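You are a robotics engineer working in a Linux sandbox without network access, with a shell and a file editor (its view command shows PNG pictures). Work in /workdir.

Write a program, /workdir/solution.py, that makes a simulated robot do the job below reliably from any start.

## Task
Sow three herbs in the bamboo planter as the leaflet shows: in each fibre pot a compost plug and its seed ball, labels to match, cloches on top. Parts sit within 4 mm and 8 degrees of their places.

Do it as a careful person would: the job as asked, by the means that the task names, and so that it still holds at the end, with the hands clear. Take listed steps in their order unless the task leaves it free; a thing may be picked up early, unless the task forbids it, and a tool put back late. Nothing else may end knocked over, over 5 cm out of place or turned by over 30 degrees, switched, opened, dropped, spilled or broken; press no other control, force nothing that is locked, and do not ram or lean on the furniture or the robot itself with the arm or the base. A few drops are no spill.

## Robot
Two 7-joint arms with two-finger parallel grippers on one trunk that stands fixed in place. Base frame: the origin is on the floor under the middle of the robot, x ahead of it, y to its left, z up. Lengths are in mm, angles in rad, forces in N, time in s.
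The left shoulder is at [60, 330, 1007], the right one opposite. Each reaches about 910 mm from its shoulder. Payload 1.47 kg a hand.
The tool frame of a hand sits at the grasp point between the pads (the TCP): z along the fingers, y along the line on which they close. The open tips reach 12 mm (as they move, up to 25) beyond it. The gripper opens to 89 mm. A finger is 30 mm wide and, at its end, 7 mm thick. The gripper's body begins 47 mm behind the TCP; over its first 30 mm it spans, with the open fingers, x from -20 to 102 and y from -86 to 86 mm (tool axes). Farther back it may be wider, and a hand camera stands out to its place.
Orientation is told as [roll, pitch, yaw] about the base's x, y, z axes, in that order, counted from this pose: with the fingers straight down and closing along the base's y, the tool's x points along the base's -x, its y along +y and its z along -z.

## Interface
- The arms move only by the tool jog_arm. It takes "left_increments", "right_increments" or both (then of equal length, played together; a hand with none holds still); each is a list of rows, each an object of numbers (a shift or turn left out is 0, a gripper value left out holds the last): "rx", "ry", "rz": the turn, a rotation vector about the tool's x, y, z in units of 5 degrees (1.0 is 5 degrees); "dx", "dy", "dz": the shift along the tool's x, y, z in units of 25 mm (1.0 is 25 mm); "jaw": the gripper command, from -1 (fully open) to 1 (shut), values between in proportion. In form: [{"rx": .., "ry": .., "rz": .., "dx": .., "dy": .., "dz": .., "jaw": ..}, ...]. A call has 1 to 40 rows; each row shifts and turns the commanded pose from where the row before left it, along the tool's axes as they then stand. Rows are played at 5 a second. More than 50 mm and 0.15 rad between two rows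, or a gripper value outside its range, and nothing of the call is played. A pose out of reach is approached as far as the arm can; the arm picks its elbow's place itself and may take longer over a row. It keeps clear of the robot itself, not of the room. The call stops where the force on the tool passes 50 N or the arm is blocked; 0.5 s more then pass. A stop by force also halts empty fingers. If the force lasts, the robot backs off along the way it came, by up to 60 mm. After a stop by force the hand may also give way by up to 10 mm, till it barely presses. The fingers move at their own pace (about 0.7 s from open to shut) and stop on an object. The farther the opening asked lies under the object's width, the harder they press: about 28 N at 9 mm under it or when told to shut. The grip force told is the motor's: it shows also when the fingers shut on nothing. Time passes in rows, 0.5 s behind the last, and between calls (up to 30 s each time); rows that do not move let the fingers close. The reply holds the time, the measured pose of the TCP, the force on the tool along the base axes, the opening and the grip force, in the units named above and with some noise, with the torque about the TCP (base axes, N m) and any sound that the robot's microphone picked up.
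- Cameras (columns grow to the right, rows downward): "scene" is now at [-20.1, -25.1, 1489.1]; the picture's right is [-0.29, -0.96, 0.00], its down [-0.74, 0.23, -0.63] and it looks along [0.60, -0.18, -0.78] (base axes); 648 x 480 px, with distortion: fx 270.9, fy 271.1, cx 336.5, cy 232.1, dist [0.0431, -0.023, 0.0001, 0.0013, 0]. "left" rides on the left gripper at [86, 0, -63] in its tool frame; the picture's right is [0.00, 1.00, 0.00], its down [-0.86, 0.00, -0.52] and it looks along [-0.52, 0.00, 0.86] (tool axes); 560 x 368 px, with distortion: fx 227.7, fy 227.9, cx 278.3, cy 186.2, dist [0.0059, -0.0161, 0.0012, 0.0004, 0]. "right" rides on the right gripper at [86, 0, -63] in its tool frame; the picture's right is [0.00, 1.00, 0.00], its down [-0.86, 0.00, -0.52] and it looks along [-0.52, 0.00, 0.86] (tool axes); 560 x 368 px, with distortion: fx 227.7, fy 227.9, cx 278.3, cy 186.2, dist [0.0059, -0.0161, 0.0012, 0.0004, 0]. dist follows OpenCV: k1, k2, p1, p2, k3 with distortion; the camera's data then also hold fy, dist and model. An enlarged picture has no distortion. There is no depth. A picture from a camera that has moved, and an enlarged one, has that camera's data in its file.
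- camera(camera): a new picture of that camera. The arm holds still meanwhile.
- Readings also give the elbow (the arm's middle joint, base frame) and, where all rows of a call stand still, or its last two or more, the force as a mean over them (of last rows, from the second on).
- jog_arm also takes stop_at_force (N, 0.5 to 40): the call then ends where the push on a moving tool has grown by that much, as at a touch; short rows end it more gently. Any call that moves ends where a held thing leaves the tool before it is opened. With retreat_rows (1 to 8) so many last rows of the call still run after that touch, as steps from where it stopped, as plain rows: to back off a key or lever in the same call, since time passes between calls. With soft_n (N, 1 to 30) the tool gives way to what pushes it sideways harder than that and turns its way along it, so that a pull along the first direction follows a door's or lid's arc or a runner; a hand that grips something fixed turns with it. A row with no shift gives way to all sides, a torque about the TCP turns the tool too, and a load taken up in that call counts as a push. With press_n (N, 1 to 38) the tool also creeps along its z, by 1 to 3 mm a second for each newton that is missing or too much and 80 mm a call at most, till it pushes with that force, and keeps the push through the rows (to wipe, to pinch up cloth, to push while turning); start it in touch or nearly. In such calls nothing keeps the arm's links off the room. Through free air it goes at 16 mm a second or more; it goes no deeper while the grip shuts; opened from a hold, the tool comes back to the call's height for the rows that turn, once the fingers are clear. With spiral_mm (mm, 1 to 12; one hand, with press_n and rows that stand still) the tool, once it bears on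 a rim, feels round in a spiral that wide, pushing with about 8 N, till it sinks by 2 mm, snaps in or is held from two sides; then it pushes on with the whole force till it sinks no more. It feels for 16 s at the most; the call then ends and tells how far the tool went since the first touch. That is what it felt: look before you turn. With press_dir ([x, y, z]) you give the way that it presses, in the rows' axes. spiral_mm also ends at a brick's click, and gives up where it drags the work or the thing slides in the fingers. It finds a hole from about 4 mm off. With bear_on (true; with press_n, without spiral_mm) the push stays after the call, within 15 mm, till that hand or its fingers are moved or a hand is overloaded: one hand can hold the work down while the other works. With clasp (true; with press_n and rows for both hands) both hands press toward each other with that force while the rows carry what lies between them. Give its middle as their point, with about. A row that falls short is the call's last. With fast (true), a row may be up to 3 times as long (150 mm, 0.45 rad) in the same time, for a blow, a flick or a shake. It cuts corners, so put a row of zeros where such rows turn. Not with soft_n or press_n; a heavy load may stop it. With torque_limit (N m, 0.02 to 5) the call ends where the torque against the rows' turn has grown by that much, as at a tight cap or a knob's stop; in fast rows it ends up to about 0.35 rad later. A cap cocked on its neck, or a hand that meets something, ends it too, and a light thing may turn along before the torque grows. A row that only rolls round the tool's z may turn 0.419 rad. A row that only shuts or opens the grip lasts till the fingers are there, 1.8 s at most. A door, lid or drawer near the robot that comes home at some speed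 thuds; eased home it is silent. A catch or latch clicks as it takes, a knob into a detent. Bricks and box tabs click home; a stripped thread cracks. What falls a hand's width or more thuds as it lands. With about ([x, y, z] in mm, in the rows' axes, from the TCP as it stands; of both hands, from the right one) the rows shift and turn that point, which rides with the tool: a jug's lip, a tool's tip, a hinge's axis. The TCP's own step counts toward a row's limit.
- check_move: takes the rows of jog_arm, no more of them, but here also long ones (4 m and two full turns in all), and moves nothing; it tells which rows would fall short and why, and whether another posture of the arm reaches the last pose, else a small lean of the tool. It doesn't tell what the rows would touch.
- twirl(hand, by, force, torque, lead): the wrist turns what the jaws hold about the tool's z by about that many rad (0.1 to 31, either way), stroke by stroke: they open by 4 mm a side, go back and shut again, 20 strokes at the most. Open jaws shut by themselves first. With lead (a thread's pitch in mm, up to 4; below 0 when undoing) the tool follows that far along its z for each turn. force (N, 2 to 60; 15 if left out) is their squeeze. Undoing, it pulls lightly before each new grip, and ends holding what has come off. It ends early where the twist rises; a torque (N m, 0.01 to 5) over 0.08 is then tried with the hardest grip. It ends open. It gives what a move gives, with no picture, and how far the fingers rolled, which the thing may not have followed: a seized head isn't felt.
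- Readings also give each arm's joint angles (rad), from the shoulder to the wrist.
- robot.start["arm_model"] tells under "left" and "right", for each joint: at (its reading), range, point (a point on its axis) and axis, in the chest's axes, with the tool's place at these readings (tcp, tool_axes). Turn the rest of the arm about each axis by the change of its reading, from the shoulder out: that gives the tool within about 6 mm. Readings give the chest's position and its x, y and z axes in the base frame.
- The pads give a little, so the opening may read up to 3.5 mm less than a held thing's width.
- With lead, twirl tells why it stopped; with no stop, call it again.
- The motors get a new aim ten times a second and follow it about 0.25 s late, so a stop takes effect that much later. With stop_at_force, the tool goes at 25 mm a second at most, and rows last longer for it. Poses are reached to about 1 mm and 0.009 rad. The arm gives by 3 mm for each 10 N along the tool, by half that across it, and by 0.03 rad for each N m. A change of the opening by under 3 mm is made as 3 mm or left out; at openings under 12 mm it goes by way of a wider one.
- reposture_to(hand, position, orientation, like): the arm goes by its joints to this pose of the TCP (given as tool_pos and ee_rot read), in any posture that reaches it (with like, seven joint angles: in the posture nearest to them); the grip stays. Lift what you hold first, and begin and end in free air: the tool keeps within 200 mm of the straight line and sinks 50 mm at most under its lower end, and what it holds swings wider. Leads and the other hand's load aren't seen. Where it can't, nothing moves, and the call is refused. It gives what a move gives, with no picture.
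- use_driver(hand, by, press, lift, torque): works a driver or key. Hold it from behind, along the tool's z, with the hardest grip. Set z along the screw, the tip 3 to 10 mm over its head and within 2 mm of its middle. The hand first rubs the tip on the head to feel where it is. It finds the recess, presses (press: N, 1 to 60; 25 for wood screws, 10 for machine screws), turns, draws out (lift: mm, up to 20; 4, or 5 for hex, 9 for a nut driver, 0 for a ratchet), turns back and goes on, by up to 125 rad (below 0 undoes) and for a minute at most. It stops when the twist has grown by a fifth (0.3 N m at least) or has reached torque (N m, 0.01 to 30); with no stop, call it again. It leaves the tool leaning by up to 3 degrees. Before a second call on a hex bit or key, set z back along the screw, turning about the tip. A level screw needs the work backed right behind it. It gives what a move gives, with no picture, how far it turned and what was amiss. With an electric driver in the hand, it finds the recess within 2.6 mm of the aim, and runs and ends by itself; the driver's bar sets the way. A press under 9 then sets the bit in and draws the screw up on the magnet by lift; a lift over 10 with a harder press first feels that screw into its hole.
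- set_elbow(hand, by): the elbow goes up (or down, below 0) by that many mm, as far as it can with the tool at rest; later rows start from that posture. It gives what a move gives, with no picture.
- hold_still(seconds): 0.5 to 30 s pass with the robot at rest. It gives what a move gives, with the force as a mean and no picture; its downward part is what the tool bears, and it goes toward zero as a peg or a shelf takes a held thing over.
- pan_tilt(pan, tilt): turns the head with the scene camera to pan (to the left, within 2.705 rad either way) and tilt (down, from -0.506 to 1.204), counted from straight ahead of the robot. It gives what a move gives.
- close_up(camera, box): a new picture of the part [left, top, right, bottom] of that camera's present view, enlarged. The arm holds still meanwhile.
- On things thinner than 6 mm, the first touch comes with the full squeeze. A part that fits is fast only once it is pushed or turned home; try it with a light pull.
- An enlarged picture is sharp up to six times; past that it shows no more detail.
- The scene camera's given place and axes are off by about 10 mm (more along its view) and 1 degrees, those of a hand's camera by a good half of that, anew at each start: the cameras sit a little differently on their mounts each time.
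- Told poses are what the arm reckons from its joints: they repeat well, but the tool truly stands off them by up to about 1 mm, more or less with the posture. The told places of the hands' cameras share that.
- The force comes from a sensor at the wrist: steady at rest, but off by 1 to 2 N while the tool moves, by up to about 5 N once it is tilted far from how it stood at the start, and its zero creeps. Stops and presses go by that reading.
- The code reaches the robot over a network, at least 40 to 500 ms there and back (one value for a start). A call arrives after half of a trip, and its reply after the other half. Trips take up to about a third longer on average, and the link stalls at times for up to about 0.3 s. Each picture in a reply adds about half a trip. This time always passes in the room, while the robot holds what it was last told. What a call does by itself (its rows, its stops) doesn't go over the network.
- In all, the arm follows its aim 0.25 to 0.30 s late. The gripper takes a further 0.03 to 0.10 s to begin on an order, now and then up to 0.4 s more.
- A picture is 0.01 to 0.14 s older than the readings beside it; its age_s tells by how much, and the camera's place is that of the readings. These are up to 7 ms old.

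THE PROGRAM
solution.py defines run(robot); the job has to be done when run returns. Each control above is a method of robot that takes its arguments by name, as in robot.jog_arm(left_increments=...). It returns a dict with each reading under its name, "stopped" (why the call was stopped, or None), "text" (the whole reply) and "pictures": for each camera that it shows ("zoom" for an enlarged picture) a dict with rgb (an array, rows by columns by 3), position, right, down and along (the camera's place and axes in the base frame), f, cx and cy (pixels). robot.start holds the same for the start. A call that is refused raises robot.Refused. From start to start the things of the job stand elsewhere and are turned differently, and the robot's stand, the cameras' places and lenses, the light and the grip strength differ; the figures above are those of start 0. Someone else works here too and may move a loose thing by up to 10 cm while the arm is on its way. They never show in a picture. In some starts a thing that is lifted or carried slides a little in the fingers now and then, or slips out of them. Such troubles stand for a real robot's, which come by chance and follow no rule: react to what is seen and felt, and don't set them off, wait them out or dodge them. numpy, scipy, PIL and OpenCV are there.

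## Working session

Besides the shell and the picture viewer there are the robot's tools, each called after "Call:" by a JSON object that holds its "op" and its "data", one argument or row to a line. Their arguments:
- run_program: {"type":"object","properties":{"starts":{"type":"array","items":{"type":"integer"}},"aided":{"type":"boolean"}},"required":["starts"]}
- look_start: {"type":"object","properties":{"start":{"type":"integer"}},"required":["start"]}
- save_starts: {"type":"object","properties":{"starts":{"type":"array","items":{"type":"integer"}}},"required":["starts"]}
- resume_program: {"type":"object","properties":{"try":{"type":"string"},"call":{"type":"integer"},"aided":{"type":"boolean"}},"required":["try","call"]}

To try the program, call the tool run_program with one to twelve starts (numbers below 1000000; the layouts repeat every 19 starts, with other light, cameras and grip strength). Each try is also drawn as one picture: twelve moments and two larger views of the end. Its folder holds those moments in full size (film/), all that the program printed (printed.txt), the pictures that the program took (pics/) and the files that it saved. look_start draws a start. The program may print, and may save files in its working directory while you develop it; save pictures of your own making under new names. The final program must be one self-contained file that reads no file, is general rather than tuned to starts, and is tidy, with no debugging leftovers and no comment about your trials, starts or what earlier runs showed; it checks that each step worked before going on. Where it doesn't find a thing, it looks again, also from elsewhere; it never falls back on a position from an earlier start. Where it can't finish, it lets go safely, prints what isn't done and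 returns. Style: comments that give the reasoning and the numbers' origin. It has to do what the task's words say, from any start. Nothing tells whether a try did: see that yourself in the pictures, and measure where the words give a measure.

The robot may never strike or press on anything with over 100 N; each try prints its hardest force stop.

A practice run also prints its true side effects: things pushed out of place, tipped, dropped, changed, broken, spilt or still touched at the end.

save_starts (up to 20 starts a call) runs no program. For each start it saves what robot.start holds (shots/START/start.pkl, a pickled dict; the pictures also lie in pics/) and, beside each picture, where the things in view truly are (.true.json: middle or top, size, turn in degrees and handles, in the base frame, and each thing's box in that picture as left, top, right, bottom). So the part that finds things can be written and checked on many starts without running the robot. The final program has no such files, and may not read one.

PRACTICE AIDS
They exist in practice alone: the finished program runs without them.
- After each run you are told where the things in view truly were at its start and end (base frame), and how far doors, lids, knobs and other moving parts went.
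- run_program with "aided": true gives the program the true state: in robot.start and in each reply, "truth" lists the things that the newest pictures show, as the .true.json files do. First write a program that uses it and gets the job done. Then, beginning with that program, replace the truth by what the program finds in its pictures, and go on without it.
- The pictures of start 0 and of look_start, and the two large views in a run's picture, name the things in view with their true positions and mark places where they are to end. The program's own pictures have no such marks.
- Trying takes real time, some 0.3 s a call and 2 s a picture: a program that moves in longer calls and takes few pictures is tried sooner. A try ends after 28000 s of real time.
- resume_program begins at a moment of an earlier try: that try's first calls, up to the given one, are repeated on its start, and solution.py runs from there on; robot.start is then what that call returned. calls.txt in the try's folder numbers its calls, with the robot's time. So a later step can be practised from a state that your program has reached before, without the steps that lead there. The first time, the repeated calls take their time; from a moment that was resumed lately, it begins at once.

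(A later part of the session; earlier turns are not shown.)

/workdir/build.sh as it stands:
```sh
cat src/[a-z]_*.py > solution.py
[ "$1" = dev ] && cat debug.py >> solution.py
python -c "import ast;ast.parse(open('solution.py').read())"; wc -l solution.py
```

```bash
cd /workdir && cat src/e_job.py; cat debug.py src/debug.py 2>/dev/null
```

```text
# ---------------------------------------------------------------------------- the table

STEPS = (Pot, Plug, Ball, Label, Cloche)  # the leaflet's order


def grid(corners, spacing):
    """Points all over the parallelogram with those four corners."""
    a, b = corners[1] - corners[0], corners[3] - corners[0]
    s, t = np.meshgrid(*[np.linspace(0, 1, int(np.linalg.norm(v) / spacing) + 2) for v in (a, b)])
    return corners[0] + s.reshape(-1, 1) * a + t.reshape(-1, 1) * b


class Table:
    """What is known to stand on the table."""

    def __init__(self, planter):
        self.planter = planter
        self.leaflet = None
        self.herbs = list(HERBS)
        self.parts = []

    @property
    def z(self):
        return self.planter.p[2] - PLANTER_HEIGHT

    def seat(self, kind, station):
        return self.planter @ upright(STATIONS[station], *kind.seat)

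    def colour(self, kind, station):
        return self.herbs[station] if kind in (Ball, Label) else None

    def like(self, kind, colour):
        return [p for p in self.parts if type(p) is kind and p.colour is colour]

    def lacks(self, kind, colour):
        """How many such parts are not accounted for."""
        return (1 if colour else len(STATIONS)) - len(self.like(kind, colour))

    def placed(self, kind, station):
        return next((p for p in self.parts if type(p) is kind and p.station == station), None)

    def obstacles(self, without=()):
        clouds = [self.planter(grid(rectangle(PLANTER_HALF), 12.0))]
        clouds += [p.pose(p.body[::1 + len(p.body) // 60]) for p in self.parts if p not in without]
        if self.leaflet:
            clouds.append(self.leaflet(grid(LEAFLET, 16.0)))
        return np.vstack(clouds)

    def uncluttered(self, view):
        """The picture without the known parts and without the leaflet's drawings of them."""
        return view.without([p.pose(p.body) for p in self.parts]
                            + ([self.leaflet(LEAFLET)] if self.leaflet else []))

    def could_hold(self, part, pose):
        """Whether a part can really be there: in reach, and neither in the table nor in the
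        planter, whose wells and coloured dots look like parts."""
        local = self.planter.inverse()(pose([0.0, 0.0, part.height / 2]))
        return (np.linalg.norm(pose.p - SHOULDER) < 1020.0
                and pose(part.body)[:, 2].min() > self.z - 6.0
                and (local[2] > 0.0 or (np.abs(local[:2]) > PLANTER_HALF + 5.0).any()))

    def notice(self, views, kind, colour):
        """Add the parts of one kind that these pictures show standing as they were laid out."""
        part, level = kind(colour), np.r_[self.planter.p[:2], self.z + kind.stand]
        sightings = [(fit.match ** 4 * view.scale(fit.pose.p), fit.pose) for view in views
                     for fit in find_standing(view, part, level, 560.0)
                     if self.could_hold(part, fit.pose)]
        # A place counts by all the sightings near it, and the sharpest of those tells the pose.
        while sightings and self.lacks(kind, colour):
            near = np.array([[np.linalg.norm(a.p - b.p) < 20.0 for _, a in sightings]
                             for _, b in sightings])
            group = near[np.argmax(near @ [weight for weight, _ in sightings])]
            best = max((s for s, member in zip(sightings, group) if member), key=lambda s: s[0])
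            self.parts.append(kind(colour, best[1]))
            sightings = [s for s, member in zip(sightings, group) if not member]

    def notice_stray(self, views, kind, colour, near):
        """Add one such part that these two pictures show, wherever and however it has come to
        rest.  Returns whether there was one."""
        part = kind(colour)
        for station in range(len(STATIONS)):
            if self.colour(kind, station) is colour and not self.placed(kind, station) \
                    and self.try_seat(views, part, station):
                self.parts.append(part)
                return True
        part, views = kind(colour), [self.uncluttered(view) for view in views]
        fits = [fit for z in (self.z + kind.stand / 2, self.planter.p[2])
                for fit in find_fallen(views, part, np.r_[near[:2], z], 320.0)
                if self.could_hold(part, fit.pose)]
        if fits:
            part.pose = self.at_rest(part, max(fits, key=lambda fit: fit.match).pose)
            self.parts.append(part)
        return bool(fits)

    def at_rest(self, part, pose):
        """A pose that was measured from afar, set right on the level that the part rests on."""
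        if pose.tilt < STRAIGHT and not isinstance(part, Label):
            pose = upright(*pose([0.0, 0.0, part.height / 2]) - part.height / 2 * UP)
        gaps = np.array([self.z, self.z + part.stand, self.planter.p[2]]) \
            - pose(part.body)[:, 2].min()
        gap = min(gaps, key=abs)
        return pose.shifted(gap * UP) if abs(gap) < 6.0 else pose

    def try_seat(self, views, part, station):
        """Measure the part at that station; returns whether it shows there.  It counts as in
        place within 3 mm and 6 degrees, which leaves the rest of the task's 4 mm and 8 degrees
        for the error of measuring.  What lies deep in a pot cannot be taken out again."""
        seat, part.sunk = self.seat(part, station), part.buried
        fit = part.fit(views, seat, freedom(4, 4, 0.5, 0.0 if isinstance(part, Ball) else 2.0), 6.0)
        if fit.match < 0.55 or fit.seen < 0.3:
            return False
        part.pose = fit.pose
        if part.drop or self.miss(part, station) < 3.0 and fit.pose.tilt < 6.0:
            part.station = station
        return True

    def miss(self, part, station):
        return float(np.linalg.norm((part.middle - self.seat(part, station).p)[:2]))

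    def move_planter(self, pose):
        shift = pose @ self.planter.inverse()
        for part in self.parts:
            if part.station is not None:
                part.pose = shift @ part.pose
        self.planter = pose


# ---------------------------------------------------------------------------- the job

class Sower:
    # Where the hand looks from: x, y and z in the planter's frame, heading against the
    # planter's, pitch.  Each shows the planter and, beyond it, one side of the table.  The
    # four headings and the two pitches set the camera's mount apart from the planter's place.
    LOOKOUTS = ((0, -70, 176, 90, 0), (-110, -30, 190, 180, 20), (0, -50, 226, 270, 25),
                (20, -50, 200, 340, 0))

    def __init__(self, robot):
        self.robot = robot
        self.arm = Arm(robot)
        self.table = None

    # ---- finding things

    def lookouts(self):
        planter = self.table.planter
        stances = [Stance(planter([x, y, z]), planter.yaw + heading, pitch)
                   for x, y, z, heading, pitch in self.LOOKOUTS]
        return [Stance(s.p, min(s.heading, s.outward + 325.0), s.pitch) for s in stances]

    def look_from_head(self):
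        """The head's pictures and the planter in them.  The head turns if it is not in view."""
        ahead = np.array([600.0, -100.0, TABLE_Z + PLANTER_HEIGHT])
        for pan in (None, -0.3, 0.2, -0.8):
            if pan is not None:
                self.robot.pan_tilt(pan=pan, tilt=0.85)
            wide = View(self.robot.camera(camera="scene")["pictures"]["scene"])
            near = View(close_up(self.robot, "scene", wide, ahead + [0, -100, 0], 1000.0))
            fit = find_planter(near, ahead, 500.0) or find_planter(wide, ahead, 500.0)
            if fit:
                return wide, near, fit.pose
        raise Setback("the planter is nowhere to be seen")

    def survey(self):
        """Find the planter, calibrate the hand camera on it, and find everything else."""
        arm = self.arm
        arm.take_home_posture()
        wide, near, rough = self.look_from_head()
        table = self.table = Table(upright(*rough.p[:2], TABLE_Z + PLANTER_HEIGHT, rough.yaw))
        table.leaflet = find_leaflet(wide, rough)
        sightings, close, around = [], [], []
        for stance in self.lookouts():
            self.travel(stance, margin=40.0)
            view = arm.look(table.planter.p, 360.0)
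            fit = find_planter(view, table.planter.p, 220.0)
            if fit:
                fit = fit_outline([view], planter_outline(True), fit.pose, freedom(5, 5, 5, 1, 1),
                                  (1.5, 1.0, 1.0))
                sightings.append((view.told, view.told.inverse() @ fit.pose))
                close.append(view)
            around.append(arm.look())
        if len(sightings) < 3:
            raise Setback("the hand camera does not find the planter")
        mount, planter, misfit = solve_mount(sightings)
        if misfit.max() > 5.0:
            raise Setback("the planter moved while it was being measured")

        arm.mount, table.planter = mount, planter
        for view in close + around:
            view.camera = view.told @ mount
        for view in (wide, near):
            view.camera = planter @ rough.inverse() @ view.told
        arm.gains = white_balance(close[0], planter)
        near.rebalance(white_balance(near, planter))
        for view in close + around:
            view.rebalance(arm.gains)
        table.leaflet = find_leaflet(wide, planter)
        table.herbs = next(filter(None, (read_herbs(v, planter) for v in close)), table.herbs)
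        views = [table.uncluttered(view) for view in [near] + around]
        for kind in STEPS:
            for colour in HERBS if kind in (Ball, Label) else (None,):
                table.notice(views, kind, colour)

    def search(self, kind, colour, near):
        """Look for the parts of that kind that are not accounted for: from two sides over the
        place near which one was last, then from the lookouts."""
        table = self.table
        stances = []
        for heading in table.planter.yaw + np.array([180.0, 90.0, 270.0]):
            # 190 mm up and 50 mm back, the fingers leave that place in the picture's middle.
            place = np.r_[near[:2], table.z + 190.0] + turn("z", heading) @ [50.0, 0.0, 0.0]
            stances.append(Stance(place, heading, 20.0))
        for stance in stances + self.lookouts():
            pair = [stance.aside(-35.0), stance.aside(35.0)]
            if any(s.spare_reach() < 5.0 or self.room(s, FULL_OPENING, table.obstacles()) < 15.0
                   for s in pair):
                continue
            views = []
            for outlook in pair:
                self.travel(outlook, margin=60.0)  # the lost part may stand on the planter
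                self.arm.set_jaws(FULL_OPENING)
                views.append(self.arm.look())
            while table.lacks(kind, colour) and table.notice_stray(views, kind, colour, stance.p):
                pass
            if not table.lacks(kind, colour):
                return

    def watch_planter(self, view):
        """Take the planter's place from this picture.  That takes out the error of the arm's
        posture, and follows the planter if it has been pushed."""
        table = self.table
        empty = all(p.station is None for p in table.parts)
        fit = fit_outline([table.uncluttered(view)], planter_outline(empty), table.planter,
                          freedom(2, 2, yaw=1), (5, 3, 1.5, 1))
        if fit.match < 0.5:
            fit = find_planter(self.arm.look(), table.planter.p, 280.0, empty)
        if fit is None:
            raise Setback("the planter is not where it was")
        table.move_planter(upright(*fit.pose.p[:2], table.planter.p[2], fit.pose.yaw))

    # ---- planning

    @staticmethod
    def ways(start, goal):
        """Ways up, across and down, the shortest first.  Some bow towards the shoulder, which
        leads round the leaflet and keeps a high way within reach."""
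        for extra, bow in sorted(itertools.product(range(0, 200, 10), (0, 80, 160)),
                                 key=lambda way: 2.0 * way[0] + way[1]):
            z = max(start.p[2], goal.p[2]) + extra
            up, over = start.raised(z - start.p[2]), goal.raised(z - goal.p[2])
            middle = (up.p + over.p) / 2
            middle += bow * unit((SHOULDER - middle) * [1.0, 1.0, 0.0])
            yield up, Stance(middle, (up.heading + over.heading) / 2, (up.pitch + over.pitch) / 2), over

    def travel(self, goal, margin=12.0):
        """Go there by the shortest way that clears everything by margin, or else by the most."""
        arm, start = self.arm, self.arm.stance
        if np.linalg.norm(goal.p - start.p) + 2 * abs(goal.heading - start.heading) > 12.0:
            boxes = hand_boxes(arm.opening)
            if arm.load:
                held = arm.grip(arm.load.body)
                boxes.append((held.min(axis=0), held.max(axis=0)))
            points = self.table.obstacles([arm.load])
            most, best = 5.0, None
            for up, middle, over in self.ways(start, goal):
                steps = up.steps_to(middle, 20.0) + middle.steps_to(over, 20.0)
                if min(step.spare_reach() for step in steps) < 0.0:
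                    continue
                room = min(clearance(step.pose, boxes, points) for step in [up] + steps)
                if room > most + 1.0:
                    most, best = room, (up, up, middle, over, over, goal)
                if most > margin:
                    break
            if best is None:
                raise Setback("there is no free way")
            if not arm.move(*best, pace=30.0 if arm.load else 40.0):
                raise Setback("the hand was stopped on its way")
        arm.settle_at(goal, 1.5)

    def room(self, stance, opening, points):
        """How far the hand keeps from those points.  The table counts fourfold, since its
        height is known much better than the places of things."""
        boxes = hand_boxes(opening)
        lowest = min(stance.pose(box_corners(*box))[:, 2].min() for box in boxes)
        return min(clearance(stance.pose, boxes, points), 4.0 * (lowest - self.table.z))

    @staticmethod
    def stance_for(pose, grip, heading):
        """The stance at which a part that is held with that grip has that pose."""
        axis = turn("z", -heading) @ pose.R[:, 2]
        pitch = np.degrees(np.arctan2(grip.R[0, 2], -grip.R[2, 2]) + np.arctan2(axis[0], axis[2]))
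        return Stance(pose.p - hand_axes(heading, pitch) @ grip.p, heading, float(pitch))

    def best_stance(self, part, pose, grip, opening, rise, points):
        """(cost, stance) of the best heading to hold the part there and to rise with it.
        With the camera over the planter's far end the hand sees along all of it."""
        options = []
        for heading in part.headings(pose):
            stance = self.stance_for(pose, grip, heading)
            reach = min(stance.spare_reach(), stance.raised(rise).spare_reach())
            if reach < 10.0 or not -40.0 < stance.pitch < 65.0:
< truncated lines 303-352 >
...before = fit.pose, grasp
            heading = min(part.headings(part.pose), key=lambda h: abs(wrap(h - before.heading)))
            grasp = self.stance_for(part.straightened(), grip, heading)
            if np.linalg.norm(grasp.p - before.p) + 0.2 * abs(grasp.heading - before.heading) < 1.5:
                break
        else:
            raise Setback(f"the {part} does not stay still")

        arm.move(grasp, pace=6.0, touch=4.0)
        if arm.tool.p[2] > grasp.p[2] + 2.5:
            raise Setback(f"the fingers met something on the way down to the {part}")
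        if isinstance(part, Pot):
            arm.set_jaws(62.0)  # a short last stroke does not hit the thin wall
        arm.set_jaws(part.jaws[1])
        if not arm.holds_something() or arm.opening > part.width + 5.0:
            arm.set_jaws(part.jaws[0])
            raise Setback(f"the fingers did not close on the {part}")
        arm.load, arm.source = part, arm.stance
        arm.grip = arm.tool.inverse() @ grasp.pose @ grip
        part.sunk, part.held = 0.0, True
        if not arm.move(arm.stance.raised(34.0), pace=12.0):
            raise Setback(f"the {part} did not come up with the hand")

    def measure_load(self, view):
        """The pads keep the part between them, but it may have slid or turned there."""
        arm, part = self.arm, self.arm.load
        expected = arm.tool @ arm.grip
        across = arm.tool.R[:, 1]
        ahead, zero = np.cross(across, UP), np.zeros(3)
        sink = 0.3 if isinstance(part, Label) else 2.0  # seen edge on, a label shows no size
        moves = [np.r_[3.0 * ahead, zero], np.r_[3.0 * across, zero], np.r_[sink * UP, zero]]
        if not isinstance(part, Ball):
            moves.append(np.r_[zero, 3.0 * across])
        if isinstance(part, Label):
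            moves.append(np.r_[zero, 0.5 * ahead])
        fit = max((part.fit([view], expected, moves, reach, part.pinch) for reach in (3.0, 10.0)),
                  key=lambda fit: fit.match)
        if fit.match < 0.5:
            raise Setback(f"the {part} is not in the fingers as it should be")
        # Half hidden by the fingers, a round part is measured to some 1 mm along the line of
        # sight.  A smaller change than twice that says less than the look before the grip.
        shift = fit.pose.p - expected.p
        steady = np.hypot(shift @ ahead, shift[2]) < 2.0 and not isinstance(part, Label)
        part.pose = expected.shifted((shift @ across) * across) if steady else fit.pose
        arm.grip = arm.tool.inverse() @ part.pose

    def target(self, part, station):
        """The pose to bring the part to.  A plug or a ball has at least 1.4 mm of play in what
        takes it; 1 mm of that is used to make up for the miss of that part."""
        seat = self.table.seat(part, station)
        under = self.table.placed({Plug: Pot, Ball: Plug}.get(type(part)), station)
        if under is None:
            return seat
        miss = (under.middle - seat.p) * [1.0, 1.0, 0.0]
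        return seat.shifted(miss * max(0.0, 1.0 - 1.0 / (np.linalg.norm(miss) + 1e-6)))

    def line_up(self, part, station, heading, aside):
        """Hold the part just over its way in, by a picture that shows both it and the planter.
        Returns the stance that would seat it."""
        arm, table = self.arm, self.table
        label, lift = isinstance(part, Label), part.entry + 7.0
        last = None
        for _ in range(4):
            target = self.target(part, station).shifted(aside * table.planter.R[:, 1])
            heading = min(part.headings(target), key=lambda h: abs(wrap(h - heading)))
            seated = self.stance_for(target, arm.grip, heading)
            # A label would hide its slot from the camera, so it is held back for the picture.
            back = turn("z", heading) @ [16.0 if label else 0.0, 0.0, 0.0]
            outlook = Stance(seated.p + back + lift * UP, heading, seated.pitch)
            if last and np.linalg.norm(outlook.pose(arm.grip.p) - last.pose(arm.grip.p)) < 2.5:
                break
            self.travel(outlook)
            last = outlook
            view = arm.look(target.p + (lift + 8.0) * UP, 210.0)
            self.measure_load(view)
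            self.watch_planter(view)
        else:
            raise Setback(f"the {part} does not stay still")
        if label:
            arm.settle_at(seated.raised(lift), 0.35, arm.grip.p, table.planter.R[:, 1])
        else:
            arm.settle_at(seated.raised(lift), 0.7, arm.grip.p, np.eye(3)[:2])
        return seated

    def put(self, part, station, heading):
        """Lower the part into its place until it touches down, and let it go."""
        arm = self.arm
        # A label has 0.8 mm of play in its slot: if it lands beside it, feel to either side.
        for aside in (0.0, 0.0, 0.7, -0.7, 1.4, -1.4):
            seated = self.line_up(part, station, heading, aside)
            goal = seated.raised(part.drop)
            if not arm.move(goal, pace=4.0, touch=3.0) and isinstance(part, Label) \
                    and arm.tool.p[2] < goal.p[2] + part.entry - 3.5:
                arm.move(goal, pace=4.0, touch=8.0)  # its point is in, and rubs on the slot's end
            if arm.tool.p[2] < goal.p[2] + 8.0:  # on any rim it would have stopped far higher
                break
            arm.move(seated.raised(part.entry + 7.0), pace=12.0)
        else:
            raise Setback(f"the {part} does not go into its place")
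        arm.load, part.held = None, False
        part.pose = self.table.seat(part, station)
        arm.set_jaws(part.jaws[2])
        arm.move(arm.stance.raised(max(part.height - part.pinch + 22.0, 45.0)), pace=15.0)

    def inspect(self, part, station):
        view = self.arm.look(part.middle, 210.0)
        self.watch_planter(view)
        if not self.table.try_seat([view], part, station):
            raise Setback(f"the {part} is not in its place")

    def let_go(self):
        """After a setback: return what the hand holds to where it was taken, and rise clear."""
        arm, part = self.arm, self.arm.load
        if part is not None:
            try:
                if arm.holds_something():
                    self.travel(arm.source.raised(34.0))
                    arm.move(arm.source, pace=4.0, touch=3.0)
            except Setback:
                if arm.holds_something():  # no way back: set it down on what is under it
                    foot = (arm.tool @ arm.grip).p[2]
                    arm.load = None
                    arm.move(arm.stance.raised(self.table.z - foot), pace=4.0, touch=3.0)
            arm.load = None
            arm.set_jaws(part.jaws[2])
        if self.table and arm.tool.p[2] < self.table.z + 150.0:
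            arm.move(arm.stance.raised(self.table.z + 150.0 - arm.tool.p[2]), pace=15.0)

    def fill(self, kind, station):
        """Bring a part of that kind to the station, in four attempts at most."""
        table = self.table
        colour, last_seen = table.colour(kind, station), None
        for _ in range(4):
            part = None
            try:
                if table.lacks(kind, colour):
                    self.search(kind, colour, self.arm.tool.p if last_seen is None else last_seen)
                if table.placed(kind, station):
                    return
                # The nearest part first: then none stands under its way to the station.
                loose = sorted((p for p in table.like(kind, colour) if p.station is None),
                               key=lambda p: table.miss(p, station))
                plans = ((p, self.plan(p, station)) for p in loose)
                part, plan = next((pair for pair in plans if pair[1]), (None, None))
                if part is None:
                    print(f"The hand finds no {kind(colour)} that it can get at.")
                    return
                grip, take_heading, put_heading = plan
                self.take(part, grip, take_heading)
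                self.put(part, station, put_heading)
                self.inspect(part, station)
                if part.station == station:
                    return
            except Setback as setback:
                print(f"Station {station + 1}: {setback}.")
                self.let_go()
                if part is not None:
                    table.parts.remove(part)
                    last_seen = self.arm.tool.p

    def sow(self):
        for attempts_left in (2, 1, 0):
            try:
                self.survey()
                break
            except Setback:
                if not attempts_left:
                    raise
        table = self.table
        for kind in STEPS:
            # The far station first, so that nothing is carried over what is already there.
            source = [p.pose.p for p in table.parts if type(p) is kind] or [table.planter.p]
            order = (0, 1, 2) if table.planter.inverse()(np.mean(source, axis=0))[0] > 0 \
                else (2, 1, 0)
            for station in order * 2:  # a part that was hemmed in may be free the second time
                if not table.placed(kind, station):
                    self.fill(kind, station)
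            if not all(table.placed(kind, station) for station in order):
                break  # the next step would cover up what is missing
        self.travel(self.lookouts()[1])

    def report(self):
        for kind in STEPS:
            for station in range(len(STATIONS)):
                part = self.table and self.table.placed(kind, station)
                if not part:
                    print(f"Not done: the {kind.name} at station {station + 1}.")
                elif self.table.miss(part, station) > 4.0:
                    print(f"Not done: the {part} at station {station + 1} sits "
                          f"{self.table.miss(part, station):.1f} mm off its place.")


def run(robot):
    sower = Sower(robot)
    try:
        park_left_arm(robot)
        sower.sow()
    except (Setback, robot.Refused) as reason:
        print(f"Giving up: {reason}")
        sower.let_go()
    sower.report()


# ---- development layer (not part of the final program)
import pickle as _pickle, time as _time, traceback as _tb, builtins as _b
np.set_printoptions(precision=2, suppress=True, linewidth=200)
_LOG=open('log.txt','w'); _S={'n':0,'calls':0,'truth':[],'t':0,'tag':''}
def _log(*a): _LOG.write(f"[{_S['calls']} {_S['t']:.0f}s] "+' '.join(str(x) for x in a)+'\n'); _LOG.flush()
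def print(*a): _log('PRINT',*a); _b.print(*a)
class _R:
    def __init__(s,r): s.r=r; s.start=r.start; s.Refused=r.Refused
    def __getattr__(s,k):
        f=getattr(s.r,k)
        def g(**kw):
            assert _S['calls']<900,'dev cap'
            rep=f(**kw); _S['calls']+=1; _S['t']=rep.get('time',_S['t'])
            if rep.get('truth'): _S['truth']=rep['truth']
            if k in('camera','close_up'):
                pic=dict(list(rep['pictures'].values())[0]); pic['png']=cv2.imencode('.png',pic.pop('rgb')[...,::-1])[1]; _S['n']+=1
                w=_S['w']; a=w.arm; P=lambda p:None if p is None else (p.p,p.R)
                _pickle.dump(dict(pic=pic,cam=kw['camera'],truth=rep.get('truth'),pose=P(a.tool),width=a.opening,mount=P(a.mount),gains=a.gains,grip=P(a.grip) if a.load else None,planter=P(w.table.planter) if w.table else None,leaflet=P(w.table.leaflet) if w.table else None,
                    parts=[(type(p).__name__,p.colour and p.colour.__name__,P(p.pose),p.station,p.sunk,p is a.load) for p in w.table.parts] if w.table else []),open(f"{_S['n']:03d}_{_S['tag']}.pkl",'wb'))
            else:
                ex=[l[:160] for l in rep['text'].split('\n') if not l.startswith(('left','right','time','chest','head'))]
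                if ex: _log('   reply',ex,rep.get('right_tool_pos'),rep.get('right_force'),rep.get('right_grip_width'))
                _S['rep']=rep
            return rep
        return g
def _wrap(cls,name,post):
    f=getattr(cls,name)
    def g(self,*a,**k):
        old=_S['tag']
        if name in('line_up','inspect'): _S['tag']=f"{type(a[0]).__name__}{a[1]}_{name}"
        if name=='take': _S['tag']=f"{type(a[0]).__name__}_take"
        if name in('search','survey'): _S['tag']=name
        try: r=f(self,*a,**k); post(self,r,*a,**k)
        finally: _S['tag']=old
        return r
    setattr(cls,name,g)
def _truth(key,near):
    T=[t for t in _S['truth'] if key in t['name']]
    if not T: return ''
    t=min(T,key=lambda t:np.linalg.norm(near-t['centre'])); return f"| est-true {near-t['centre']} tilt {t['tilt']}"
def _mv(s,r,*goals,**k):
    g=goals[-1]; e=s.tool.p-g.p; w=Rotation.from_matrix(s.tool.R@g.pose.R.T).as_rotvec(degrees=True); rep=_S['rep']
    _log('  move',g.p.round(1),round(g.heading),round(g.pitch,1),'top',round(max(x.p[2] for x in goals)),k,'err',e.round(1),w.round(1),'q',np.round(rep['right_joint angles'],1),'F',rep['right_force'],s.opening,s.squeeze,'' if r else 'STOPPED')
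_wrap(Arm,'move',_mv)
_wrap(Arm,'set_jaws',lambda s,r,o:_log('  jaws',o,s.opening,s.squeeze))
_pf=Part.fit
def _fit(s,view,start,moves,reach,pivot=None):
    f=_pf(s,view,start,moves,reach,pivot)
    if s.pose is not None and (not isinstance(s,Label) or pivot or 'inspect' in _S['tag']): _log('  fit',_S['n'],s,f'm {f.match:.2f} seen {f.seen:.2f} d',(f.pose.p-start.p)@_S['w'].table.planter.R,f'tilt {f.pose.tilt:.1f}',_truth(s.name,f.pose([0,0,s.height/2])))
    return f
Part.fit=_fit
_wrap(Label,'locate',lambda s,f,v,p,r:s.pose is not None and _log('  fit',_S['n'],s,f'm {f.match:.2f} d',f.pose.p-p.p,f'tilt {f.pose.tilt:.1f} yaw {f.pose.yaw:.1f}',_truth(s.name,f.pose([0,0,s.height/2]))))
_wrap(Table,'move_planter',lambda s,r,*a:_log('  planter',s.planter.p,round(s.planter.yaw,2)))
_wrap(Table,'notice_stray',lambda s,r,*a:_log('STRAY',r,*([s.parts[-1],s.parts[-1].pose.p,round(s.parts[-1].pose.tilt),s.parts[-1].station,_truth(s.parts[-1].name,s.parts[-1].middle)] if r else [])))
_wrap(Sower,'survey',lambda s,r:_log('SURVEY',len(s.table.parts),s.table.planter.p,round(s.table.planter.yaw,1),'mount',s.arm.mount.p,Rotation.from_matrix(s.arm.mount.R).as_rotvec(degrees=True),[h.__name__ for h in s.table.herbs],s.table.leaflet and s.table.leaflet.p,[(str(p),p.pose.p.round().tolist()) for p in s.table.parts]))
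_sm=solve_mount
def solve_mount(x):
    r=_sm(x); _log('misfit',r[2]); return r
_wrap(Sower,'search',lambda s,r,*a:None)
_wrap(Sower,'plan',lambda s,r,p,st:_log('PLAN',p,st,p.pose.p.round(),*(['pitch',round(np.degrees(np.arctan2(r[0].R[0,2],-r[0].R[2,2]))),round(r[1]),round(r[2])] if r else ['none'])))
_wrap(Sower,'take',lambda s,r,*a:None)
_wrap(Sower,'line_up',lambda s,r,*a:None)
_wrap(Sower,'inspect',lambda s,r,p,st:_log('INSPECT',p,st,round(s.table.miss(p,st),2),(s.table.seat(p,st).inverse()(p.middle))[:2],round(p.pose.tilt,1)))
_init=Sower.__init__
def _i(s,r): _S['w']=s; _init(s,r)
Sower.__init__=_i
_run=run
def run(robot):
    try: _run(_R(robot))
    except Exception: _log(_tb.format_exc()); raise
    _log('END cpu',_time.process_time())
```

```bash
cd /workdir && sed -n 298,356p src/e_job.py; sh build.sh dev
```

```text
        options = []
        for heading in part.headings(pose):
            stance = self.stance_for(pose, grip, heading)
            reach = min(stance.spare_reach(), stance.raised(rise).spare_reach())
            if reach < 10.0 or not -40.0 < stance.pitch < 65.0:
                continue
            room = self.room(stance, opening, points)
            if room > 1.0:
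                swing = abs(wrap(heading - self.table.planter.yaw - 180.0))
                cost = 4.0 * max(0.0, 12.0 - room) + 0.25 * abs(stance.pitch) + 0.05 * swing
                options.append((cost, stance))
        return min(options, key=lambda option: option[0], default=(np.inf, None))

    def plan(self, part, station):
        """The grip, and the headings to take and to put the part; None if there are none.
        The hand pitches only as far as the reach, the neighbours or the part's tilt call for."""
        table = self.table
        source, seat = part.straightened(), table.seat(part, station).shifted(part.drop * UP)
        at_source = table.obstacles([part])
        at_seat = table.obstacles([part] + [p for p in table.parts
                                            if part.drop and p.station == station])
        carry = table.planter.p[2] + (95.0 if isinstance(part, (Cloche, Label)) else 50.0)
        best, plan = np.inf, None
        for pitch in sorted(range(-25 if source.tilt else 0, 60, 5), key=abs):
            if 0.25 * abs(pitch) > best:
                break
            grip = part.grip(pitch)
            take = self.best_stance(part, source, grip, part.jaws[0], carry - source.p[2],
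                                    at_source)
            put = self.best_stance(part, seat, grip, part.jaws[2], carry - seat.p[2], at_seat)
            if take[0] + put[0] < best:
                best, plan = take[0] + put[0], (grip, take[1].heading, put[1].heading)
        return plan

    # ---- taking and putting

    def take(self, part, grip, heading):
        """Look at the part from just over it until it shows where it is expected, grip it and
        lift it clear."""
        arm = self.arm
        arm.set_jaws(part.jaws[0])
        grasp = self.stance_for(part.straightened(), grip, heading)
        hover = 18.0 + part.pose(part.body)[:, 2].max() - part.pose([0.0, 0.0, part.pinch])[2]
        slanting = []
        if isinstance(part, Label):  # a look at its face tells how it is turned and how it leans
            points = self.table.obstacles()
            self.travel(max((grasp.raised(hover).aside(by) for by in (-60.0, 60.0)),
                            key=lambda s: min(s.spare_reach(), self.room(s, arm.opening, points))))
            slanting.append(arm.look(part.middle, 170.0))
        for _ in range(6):
            self.travel(grasp.raised(hover))
            fit = part.locate([arm.look(part.middle, 150.0)] + slanting, part.pose, 8.0)
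            if fit.match < part.least_match:
                raise Setback(f"the {part} is not where it was")
            part.pose, before = fit.pose, grasp
            heading = min(part.headings(part.pose), key=lambda h: abs(wrap(h - before.heading)))
            grasp = self.stance_for(part.straightened(), grip, heading)
            if np.linalg.norm(grasp.p - before.p) + 0.2 * abs(grasp.heading - before.heading) < 1.5:
                break
1561 solution.py
```

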